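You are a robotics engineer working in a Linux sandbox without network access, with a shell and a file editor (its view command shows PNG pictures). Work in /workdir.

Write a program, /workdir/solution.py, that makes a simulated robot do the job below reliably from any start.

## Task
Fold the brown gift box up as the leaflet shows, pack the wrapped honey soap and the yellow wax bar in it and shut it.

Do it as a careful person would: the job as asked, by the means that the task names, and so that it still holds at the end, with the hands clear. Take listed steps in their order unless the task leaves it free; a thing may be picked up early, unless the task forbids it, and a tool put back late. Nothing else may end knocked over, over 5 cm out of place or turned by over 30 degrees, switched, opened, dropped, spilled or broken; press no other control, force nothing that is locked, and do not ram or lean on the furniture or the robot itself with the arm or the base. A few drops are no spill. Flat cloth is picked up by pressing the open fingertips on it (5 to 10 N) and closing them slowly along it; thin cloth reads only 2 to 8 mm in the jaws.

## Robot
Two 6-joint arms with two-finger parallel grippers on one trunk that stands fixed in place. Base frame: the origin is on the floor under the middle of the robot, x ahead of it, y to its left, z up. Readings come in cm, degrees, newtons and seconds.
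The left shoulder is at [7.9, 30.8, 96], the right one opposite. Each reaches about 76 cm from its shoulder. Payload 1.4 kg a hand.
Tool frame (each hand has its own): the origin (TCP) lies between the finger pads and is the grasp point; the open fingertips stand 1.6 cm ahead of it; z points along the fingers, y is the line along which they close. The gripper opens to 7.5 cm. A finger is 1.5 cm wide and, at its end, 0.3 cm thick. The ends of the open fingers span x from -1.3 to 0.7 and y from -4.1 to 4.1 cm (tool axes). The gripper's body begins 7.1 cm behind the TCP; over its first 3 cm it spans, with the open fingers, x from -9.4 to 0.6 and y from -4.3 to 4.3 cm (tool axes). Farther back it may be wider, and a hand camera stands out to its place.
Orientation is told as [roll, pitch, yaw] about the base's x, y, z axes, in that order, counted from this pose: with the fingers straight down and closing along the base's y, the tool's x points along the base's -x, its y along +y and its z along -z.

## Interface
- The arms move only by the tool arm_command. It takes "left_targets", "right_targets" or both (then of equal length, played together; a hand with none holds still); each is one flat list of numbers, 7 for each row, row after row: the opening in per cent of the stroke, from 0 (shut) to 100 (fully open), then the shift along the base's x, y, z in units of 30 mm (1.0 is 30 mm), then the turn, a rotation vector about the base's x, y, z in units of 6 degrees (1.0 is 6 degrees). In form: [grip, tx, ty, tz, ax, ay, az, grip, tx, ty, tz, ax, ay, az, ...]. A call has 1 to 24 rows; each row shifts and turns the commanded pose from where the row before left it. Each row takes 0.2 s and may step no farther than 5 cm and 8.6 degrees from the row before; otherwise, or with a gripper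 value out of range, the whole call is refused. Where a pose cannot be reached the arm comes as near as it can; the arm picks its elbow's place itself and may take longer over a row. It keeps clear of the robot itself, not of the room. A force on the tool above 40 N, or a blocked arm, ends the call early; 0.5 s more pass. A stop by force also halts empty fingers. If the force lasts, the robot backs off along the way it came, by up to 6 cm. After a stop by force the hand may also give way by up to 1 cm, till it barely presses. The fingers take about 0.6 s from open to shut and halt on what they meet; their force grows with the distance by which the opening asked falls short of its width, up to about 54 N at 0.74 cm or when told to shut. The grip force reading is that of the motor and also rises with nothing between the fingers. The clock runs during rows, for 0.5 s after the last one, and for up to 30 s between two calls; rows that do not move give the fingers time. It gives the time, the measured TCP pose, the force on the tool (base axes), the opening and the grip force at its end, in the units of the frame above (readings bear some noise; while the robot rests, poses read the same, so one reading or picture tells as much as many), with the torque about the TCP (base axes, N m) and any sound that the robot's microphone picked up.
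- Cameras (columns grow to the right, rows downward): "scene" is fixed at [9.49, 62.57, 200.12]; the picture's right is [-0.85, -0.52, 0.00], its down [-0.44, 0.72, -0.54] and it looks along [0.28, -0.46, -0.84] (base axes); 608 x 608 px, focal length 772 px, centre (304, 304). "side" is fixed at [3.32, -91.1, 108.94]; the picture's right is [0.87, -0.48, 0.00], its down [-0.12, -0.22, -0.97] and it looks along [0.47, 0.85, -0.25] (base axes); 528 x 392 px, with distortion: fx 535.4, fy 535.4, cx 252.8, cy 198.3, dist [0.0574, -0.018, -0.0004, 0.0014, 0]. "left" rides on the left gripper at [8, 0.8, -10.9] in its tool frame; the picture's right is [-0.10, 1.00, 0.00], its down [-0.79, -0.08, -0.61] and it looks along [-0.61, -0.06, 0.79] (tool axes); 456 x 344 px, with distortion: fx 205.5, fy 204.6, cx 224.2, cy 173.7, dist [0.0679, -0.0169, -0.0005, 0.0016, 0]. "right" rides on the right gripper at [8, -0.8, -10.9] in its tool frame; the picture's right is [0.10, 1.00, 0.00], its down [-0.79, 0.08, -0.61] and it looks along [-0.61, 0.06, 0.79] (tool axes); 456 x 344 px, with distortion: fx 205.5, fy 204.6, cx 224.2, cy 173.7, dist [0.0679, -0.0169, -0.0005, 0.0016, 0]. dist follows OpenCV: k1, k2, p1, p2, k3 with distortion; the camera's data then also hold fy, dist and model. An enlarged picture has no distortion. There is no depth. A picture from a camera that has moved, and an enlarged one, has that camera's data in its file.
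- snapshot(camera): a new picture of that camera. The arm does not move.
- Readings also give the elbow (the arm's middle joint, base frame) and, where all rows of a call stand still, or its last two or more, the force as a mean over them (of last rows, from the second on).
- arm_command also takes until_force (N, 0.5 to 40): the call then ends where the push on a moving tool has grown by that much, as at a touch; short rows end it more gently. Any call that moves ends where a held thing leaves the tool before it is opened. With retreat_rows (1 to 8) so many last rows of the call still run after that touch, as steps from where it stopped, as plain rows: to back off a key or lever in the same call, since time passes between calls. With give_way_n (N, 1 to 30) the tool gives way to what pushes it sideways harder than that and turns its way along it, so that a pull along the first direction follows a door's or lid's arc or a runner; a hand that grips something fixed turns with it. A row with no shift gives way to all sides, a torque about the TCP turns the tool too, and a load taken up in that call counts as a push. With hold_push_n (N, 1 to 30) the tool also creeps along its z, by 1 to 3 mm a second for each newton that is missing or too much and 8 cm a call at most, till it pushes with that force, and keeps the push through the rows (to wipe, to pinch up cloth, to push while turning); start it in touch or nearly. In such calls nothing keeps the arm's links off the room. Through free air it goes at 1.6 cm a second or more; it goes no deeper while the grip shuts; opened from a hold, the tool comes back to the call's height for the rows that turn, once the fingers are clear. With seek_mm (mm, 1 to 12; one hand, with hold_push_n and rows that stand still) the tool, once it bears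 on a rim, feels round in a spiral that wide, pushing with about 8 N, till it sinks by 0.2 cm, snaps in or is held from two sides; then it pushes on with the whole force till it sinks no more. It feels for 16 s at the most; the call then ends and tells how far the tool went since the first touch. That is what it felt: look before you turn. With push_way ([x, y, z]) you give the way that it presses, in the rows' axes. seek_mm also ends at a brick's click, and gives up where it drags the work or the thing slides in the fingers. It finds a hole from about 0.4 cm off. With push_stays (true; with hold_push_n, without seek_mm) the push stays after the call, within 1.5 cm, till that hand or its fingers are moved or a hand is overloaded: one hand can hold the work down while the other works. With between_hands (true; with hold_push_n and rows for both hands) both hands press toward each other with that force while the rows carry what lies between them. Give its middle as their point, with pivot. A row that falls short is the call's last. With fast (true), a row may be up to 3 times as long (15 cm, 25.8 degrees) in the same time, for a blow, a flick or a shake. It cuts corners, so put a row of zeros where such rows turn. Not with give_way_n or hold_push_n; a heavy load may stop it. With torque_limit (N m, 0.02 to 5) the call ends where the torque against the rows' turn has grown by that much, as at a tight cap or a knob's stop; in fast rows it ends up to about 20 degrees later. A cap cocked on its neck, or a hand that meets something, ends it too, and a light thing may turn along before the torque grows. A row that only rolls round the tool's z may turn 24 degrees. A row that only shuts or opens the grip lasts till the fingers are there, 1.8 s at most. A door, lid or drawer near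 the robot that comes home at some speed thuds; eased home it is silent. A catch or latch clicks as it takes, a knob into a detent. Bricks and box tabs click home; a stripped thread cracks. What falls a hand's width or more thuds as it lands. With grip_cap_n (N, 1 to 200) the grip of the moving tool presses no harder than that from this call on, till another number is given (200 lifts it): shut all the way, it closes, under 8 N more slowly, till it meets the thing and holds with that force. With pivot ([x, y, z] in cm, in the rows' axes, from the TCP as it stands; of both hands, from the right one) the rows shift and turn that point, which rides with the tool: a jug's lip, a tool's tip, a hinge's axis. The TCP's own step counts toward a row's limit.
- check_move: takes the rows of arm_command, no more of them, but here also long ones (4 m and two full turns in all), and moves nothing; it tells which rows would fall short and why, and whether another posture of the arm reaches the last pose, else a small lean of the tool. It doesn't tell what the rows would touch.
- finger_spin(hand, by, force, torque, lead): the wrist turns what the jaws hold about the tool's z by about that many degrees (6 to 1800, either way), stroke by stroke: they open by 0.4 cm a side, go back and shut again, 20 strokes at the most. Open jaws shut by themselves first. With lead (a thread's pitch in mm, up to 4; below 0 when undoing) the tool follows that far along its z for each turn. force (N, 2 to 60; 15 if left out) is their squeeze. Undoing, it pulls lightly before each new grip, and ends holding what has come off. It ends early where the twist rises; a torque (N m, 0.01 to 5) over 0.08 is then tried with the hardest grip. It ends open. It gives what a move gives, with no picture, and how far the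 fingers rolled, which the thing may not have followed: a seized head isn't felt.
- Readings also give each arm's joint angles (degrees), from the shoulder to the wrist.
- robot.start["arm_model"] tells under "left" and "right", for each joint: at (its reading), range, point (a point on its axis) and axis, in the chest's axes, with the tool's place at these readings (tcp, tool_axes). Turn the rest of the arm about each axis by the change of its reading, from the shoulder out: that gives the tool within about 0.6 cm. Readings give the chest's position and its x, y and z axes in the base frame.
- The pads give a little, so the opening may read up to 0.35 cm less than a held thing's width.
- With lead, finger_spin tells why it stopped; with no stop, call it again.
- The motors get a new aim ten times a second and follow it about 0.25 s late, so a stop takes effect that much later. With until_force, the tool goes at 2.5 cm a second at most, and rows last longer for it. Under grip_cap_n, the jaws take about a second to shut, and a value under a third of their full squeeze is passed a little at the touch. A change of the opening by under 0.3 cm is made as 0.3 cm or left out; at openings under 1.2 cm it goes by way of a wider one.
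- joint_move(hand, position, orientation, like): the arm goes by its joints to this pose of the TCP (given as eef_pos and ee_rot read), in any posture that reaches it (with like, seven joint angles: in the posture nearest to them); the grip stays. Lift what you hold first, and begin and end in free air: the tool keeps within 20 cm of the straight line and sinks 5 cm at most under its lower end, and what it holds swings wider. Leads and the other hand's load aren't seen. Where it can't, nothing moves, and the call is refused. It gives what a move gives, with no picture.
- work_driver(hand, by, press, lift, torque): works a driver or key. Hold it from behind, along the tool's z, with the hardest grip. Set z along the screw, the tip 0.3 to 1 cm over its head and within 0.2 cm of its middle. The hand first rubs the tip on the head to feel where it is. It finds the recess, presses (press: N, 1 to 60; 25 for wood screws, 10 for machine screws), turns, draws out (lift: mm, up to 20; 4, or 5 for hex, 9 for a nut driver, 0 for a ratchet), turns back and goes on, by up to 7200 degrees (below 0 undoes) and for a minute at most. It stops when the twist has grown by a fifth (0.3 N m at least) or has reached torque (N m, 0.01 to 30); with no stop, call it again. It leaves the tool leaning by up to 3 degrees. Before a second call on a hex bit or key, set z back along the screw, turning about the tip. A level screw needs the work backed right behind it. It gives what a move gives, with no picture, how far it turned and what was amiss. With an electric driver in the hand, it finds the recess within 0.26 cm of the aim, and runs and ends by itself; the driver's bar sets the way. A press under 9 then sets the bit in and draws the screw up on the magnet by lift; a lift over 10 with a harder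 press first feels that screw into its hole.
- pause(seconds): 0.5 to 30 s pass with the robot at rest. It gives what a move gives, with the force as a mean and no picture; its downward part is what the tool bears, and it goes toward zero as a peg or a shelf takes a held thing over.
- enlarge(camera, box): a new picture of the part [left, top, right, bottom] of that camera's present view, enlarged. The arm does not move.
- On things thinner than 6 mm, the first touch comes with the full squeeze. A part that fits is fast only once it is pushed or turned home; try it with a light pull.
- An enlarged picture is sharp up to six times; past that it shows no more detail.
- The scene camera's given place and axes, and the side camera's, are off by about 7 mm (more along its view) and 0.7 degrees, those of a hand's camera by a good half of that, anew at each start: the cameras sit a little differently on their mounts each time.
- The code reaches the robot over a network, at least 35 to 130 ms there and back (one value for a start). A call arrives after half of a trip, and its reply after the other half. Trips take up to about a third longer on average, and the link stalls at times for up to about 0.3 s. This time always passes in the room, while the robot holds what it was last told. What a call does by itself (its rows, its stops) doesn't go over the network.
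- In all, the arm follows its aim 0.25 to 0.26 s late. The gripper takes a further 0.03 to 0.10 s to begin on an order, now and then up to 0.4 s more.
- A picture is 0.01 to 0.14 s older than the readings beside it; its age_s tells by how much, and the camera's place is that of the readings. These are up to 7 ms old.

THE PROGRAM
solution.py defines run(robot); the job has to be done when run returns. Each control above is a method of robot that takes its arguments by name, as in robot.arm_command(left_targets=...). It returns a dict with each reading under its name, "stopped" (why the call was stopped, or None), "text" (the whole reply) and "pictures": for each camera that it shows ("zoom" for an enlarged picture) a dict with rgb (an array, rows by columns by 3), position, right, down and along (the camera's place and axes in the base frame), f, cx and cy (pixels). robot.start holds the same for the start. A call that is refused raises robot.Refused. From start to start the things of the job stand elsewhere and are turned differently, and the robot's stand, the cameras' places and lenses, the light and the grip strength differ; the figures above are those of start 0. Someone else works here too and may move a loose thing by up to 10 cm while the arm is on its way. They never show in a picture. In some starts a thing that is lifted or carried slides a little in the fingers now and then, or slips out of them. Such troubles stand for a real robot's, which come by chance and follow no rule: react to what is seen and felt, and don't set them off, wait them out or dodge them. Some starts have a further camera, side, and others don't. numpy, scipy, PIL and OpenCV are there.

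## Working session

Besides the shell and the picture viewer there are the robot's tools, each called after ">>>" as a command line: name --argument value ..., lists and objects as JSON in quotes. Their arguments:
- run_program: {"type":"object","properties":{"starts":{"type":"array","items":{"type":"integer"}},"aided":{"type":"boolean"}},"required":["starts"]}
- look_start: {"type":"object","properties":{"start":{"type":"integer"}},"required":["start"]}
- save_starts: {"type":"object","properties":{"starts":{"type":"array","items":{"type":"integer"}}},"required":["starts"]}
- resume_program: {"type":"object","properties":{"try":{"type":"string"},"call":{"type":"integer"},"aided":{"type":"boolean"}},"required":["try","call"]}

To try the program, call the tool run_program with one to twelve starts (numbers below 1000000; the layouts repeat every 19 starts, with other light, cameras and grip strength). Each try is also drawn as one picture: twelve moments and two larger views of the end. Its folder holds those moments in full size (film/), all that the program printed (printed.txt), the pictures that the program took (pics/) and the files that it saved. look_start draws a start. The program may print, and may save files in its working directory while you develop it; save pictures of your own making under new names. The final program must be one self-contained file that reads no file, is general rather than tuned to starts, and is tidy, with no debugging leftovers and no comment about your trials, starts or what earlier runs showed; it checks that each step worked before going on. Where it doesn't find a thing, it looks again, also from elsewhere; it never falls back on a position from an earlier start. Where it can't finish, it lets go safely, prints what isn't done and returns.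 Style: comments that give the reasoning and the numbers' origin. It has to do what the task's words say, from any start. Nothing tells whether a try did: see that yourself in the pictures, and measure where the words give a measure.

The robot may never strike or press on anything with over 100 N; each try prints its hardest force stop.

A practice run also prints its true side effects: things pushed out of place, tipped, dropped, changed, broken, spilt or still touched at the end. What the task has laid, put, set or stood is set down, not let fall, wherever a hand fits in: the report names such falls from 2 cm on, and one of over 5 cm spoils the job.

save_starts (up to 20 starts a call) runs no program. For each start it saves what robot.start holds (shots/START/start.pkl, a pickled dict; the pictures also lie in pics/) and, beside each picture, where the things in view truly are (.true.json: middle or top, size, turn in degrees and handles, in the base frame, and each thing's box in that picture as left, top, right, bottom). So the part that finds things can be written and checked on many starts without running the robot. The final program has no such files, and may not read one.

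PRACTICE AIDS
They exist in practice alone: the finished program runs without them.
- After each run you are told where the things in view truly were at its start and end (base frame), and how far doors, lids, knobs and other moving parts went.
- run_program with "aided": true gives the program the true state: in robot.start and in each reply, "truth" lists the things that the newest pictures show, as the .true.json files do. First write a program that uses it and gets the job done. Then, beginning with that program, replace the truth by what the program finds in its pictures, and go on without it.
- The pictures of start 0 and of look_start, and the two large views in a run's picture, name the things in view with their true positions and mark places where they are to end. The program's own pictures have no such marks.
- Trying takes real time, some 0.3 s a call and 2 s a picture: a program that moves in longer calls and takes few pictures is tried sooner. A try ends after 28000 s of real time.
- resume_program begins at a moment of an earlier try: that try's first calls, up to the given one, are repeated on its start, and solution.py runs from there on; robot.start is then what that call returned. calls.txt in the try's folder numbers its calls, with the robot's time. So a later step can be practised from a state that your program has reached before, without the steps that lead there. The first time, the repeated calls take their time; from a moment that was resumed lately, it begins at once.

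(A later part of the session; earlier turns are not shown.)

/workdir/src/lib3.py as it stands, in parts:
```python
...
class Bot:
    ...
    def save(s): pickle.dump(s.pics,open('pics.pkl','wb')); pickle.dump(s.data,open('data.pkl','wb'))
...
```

View /workdir/pics/sheet.png

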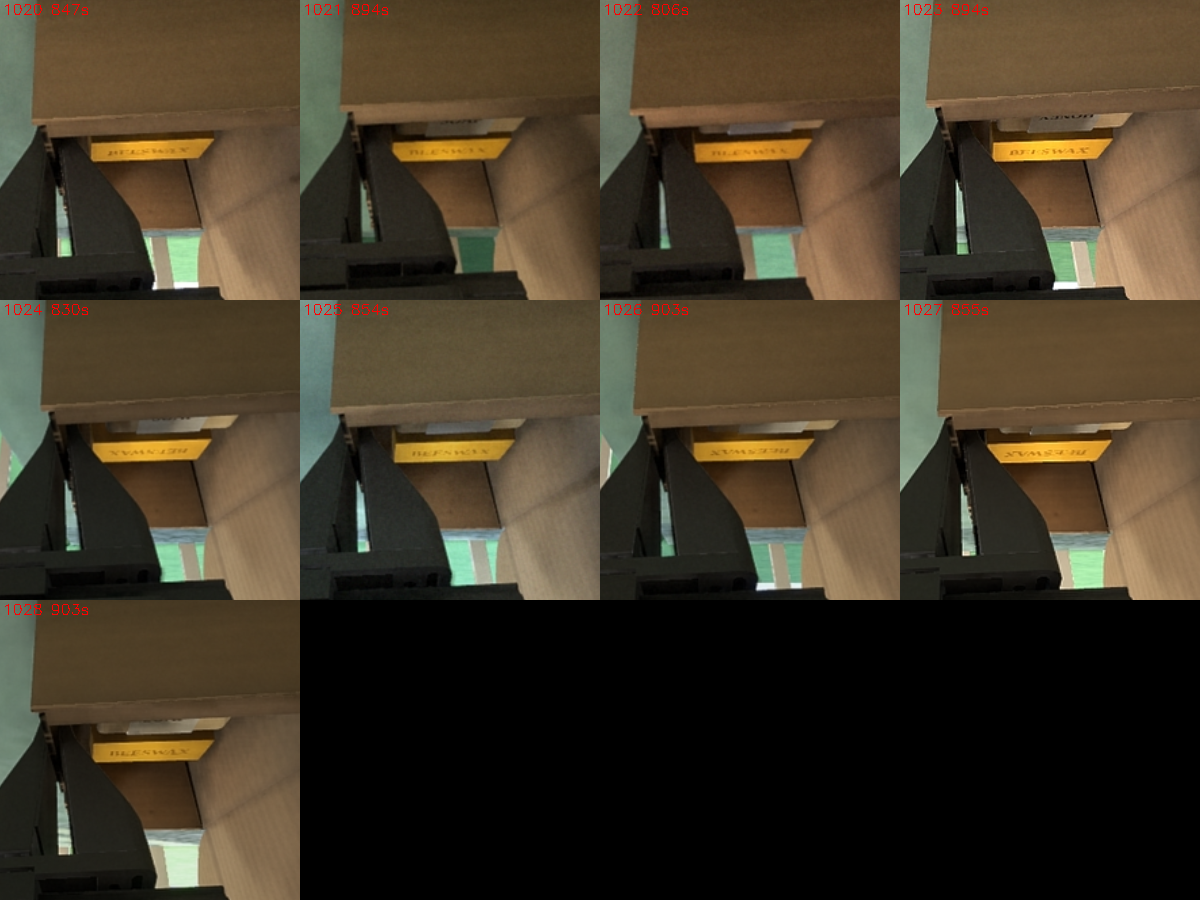

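View /workdir/runs/137_start1026/film.png

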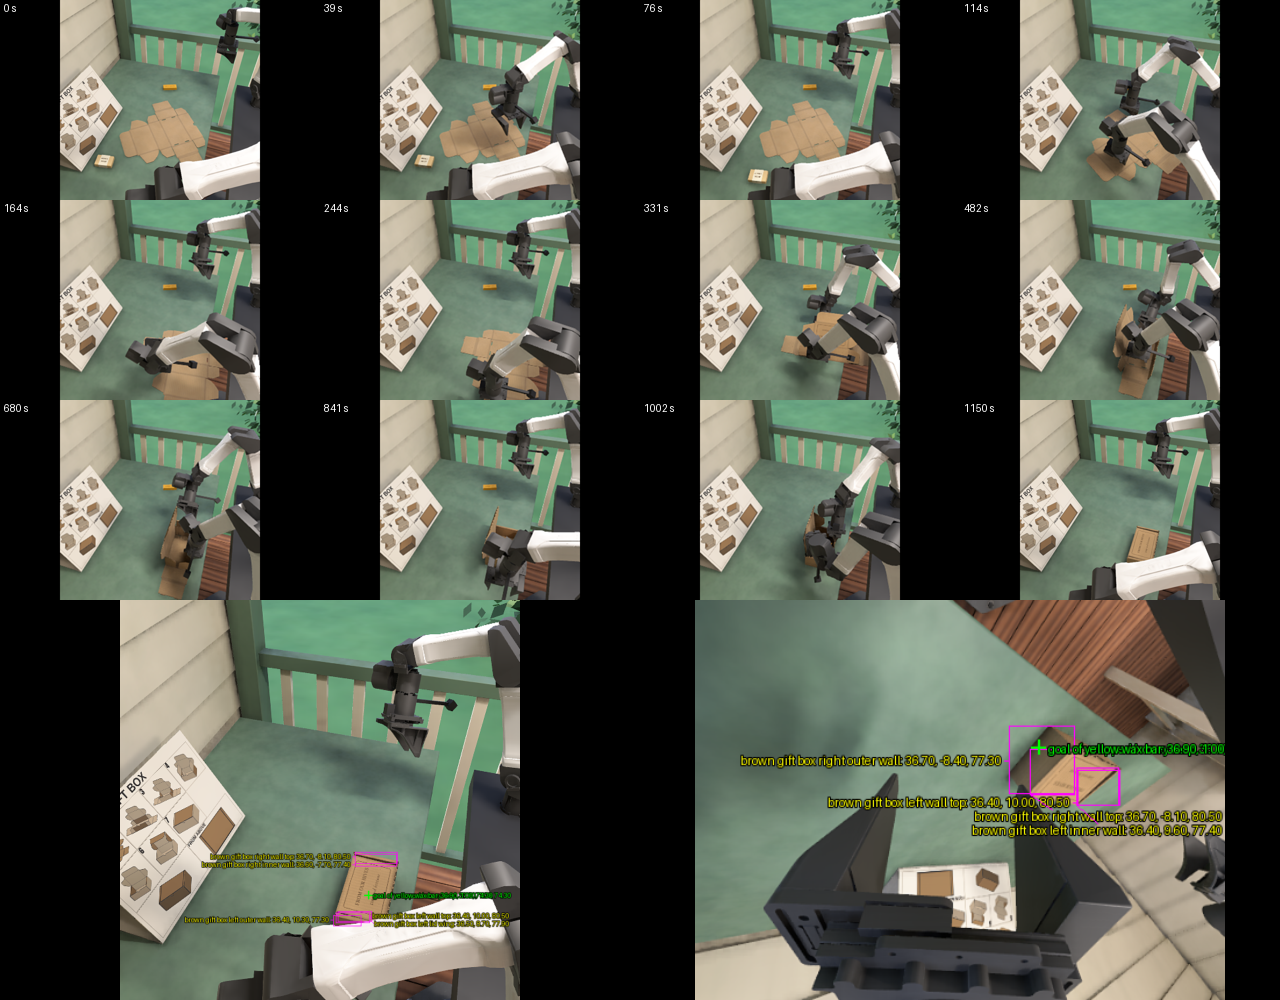

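```bash
cd /workdir && python3 - <<'E'
from PIL import Image, ImageDraw
import glob
ds=sorted(glob.glob('runs/137_start*'))
S=Image.new('RGB',(1320,1320))
for k,d in enumerate(ds):
    im=Image.open(sorted(glob.glob(d+'/film/11_*'))[0]).convert('RGB')
    im.thumbnail((440,440))
    ImageDraw.Draw(im).text((4,4),d[-4:],fill=(255,0,0))
    S.paste(im,(440*(k%3),440*(k//3)))
S.save('pics/ends137.png')
E
md5sum solution.py runs/137_start1020/solution.py runs/136_start1010/solution.py
```

```text
41f3eb2cdea1e5f063488b8fd6eec634  solution.py
41f3eb2cdea1e5f063488b8fd6eec634  runs/137_start1020/solution.py
41f3eb2cdea1e5f063488b8fd6eec634  runs/136_start1010/solution.py
```

View /workdir/pics/ends137.png

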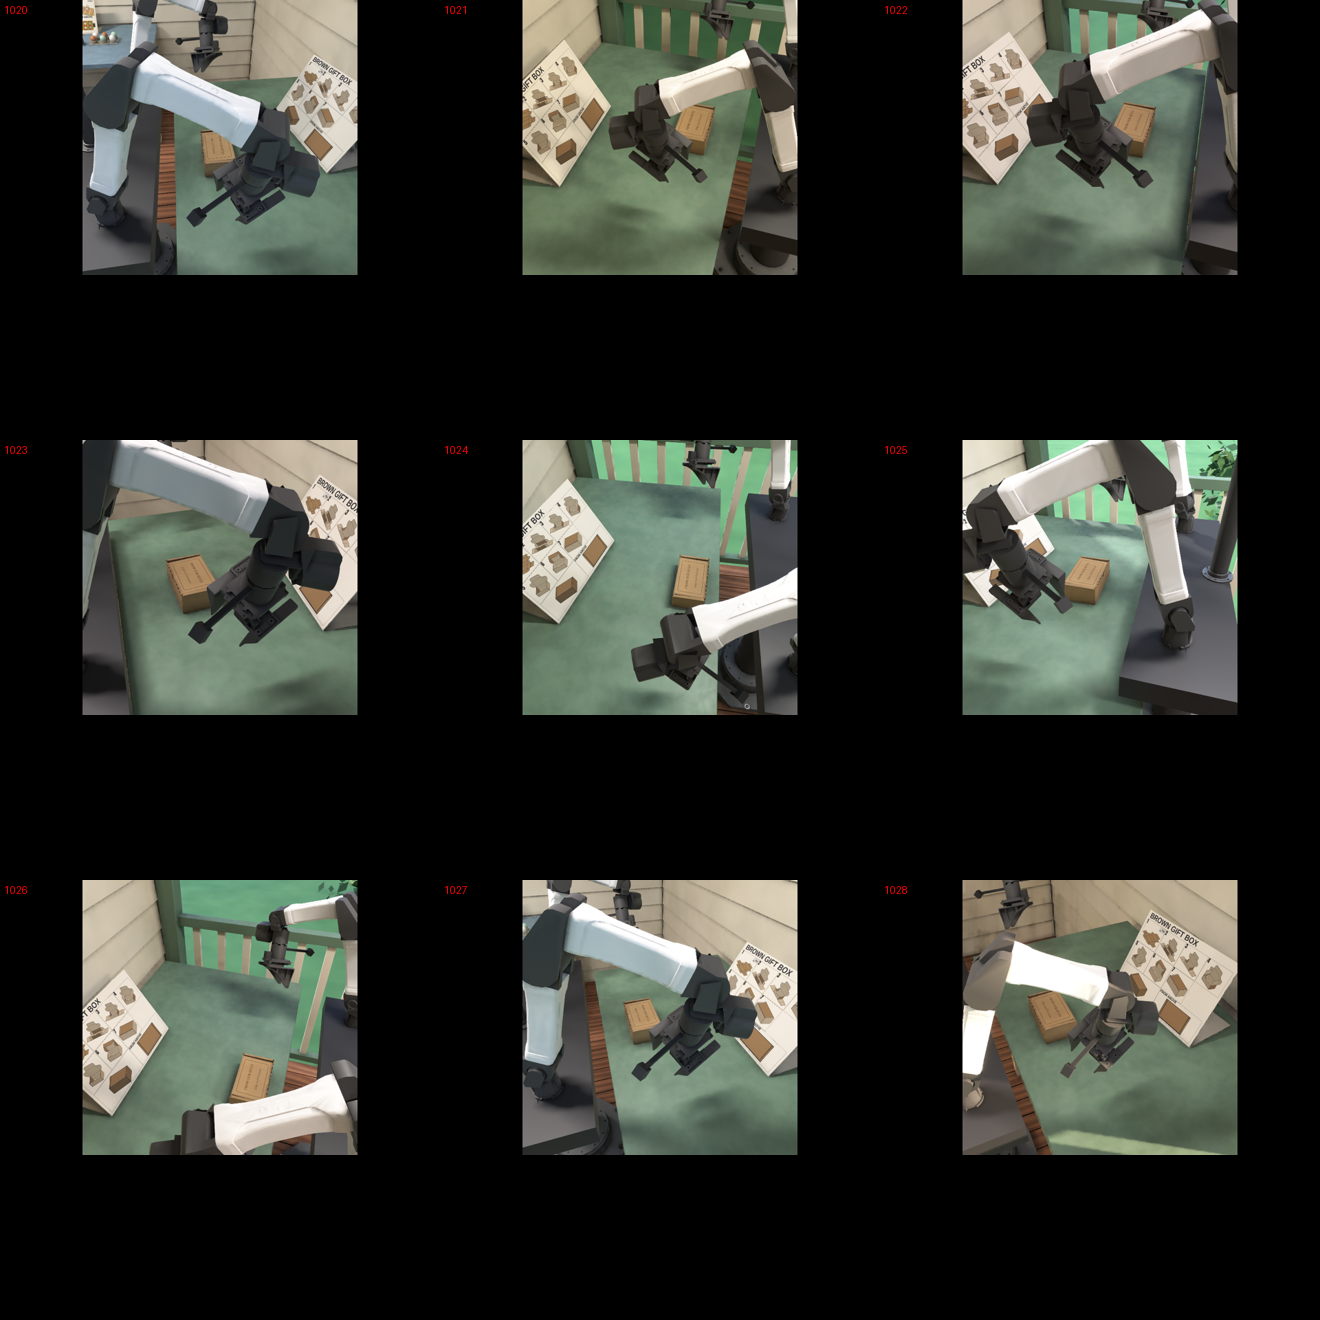

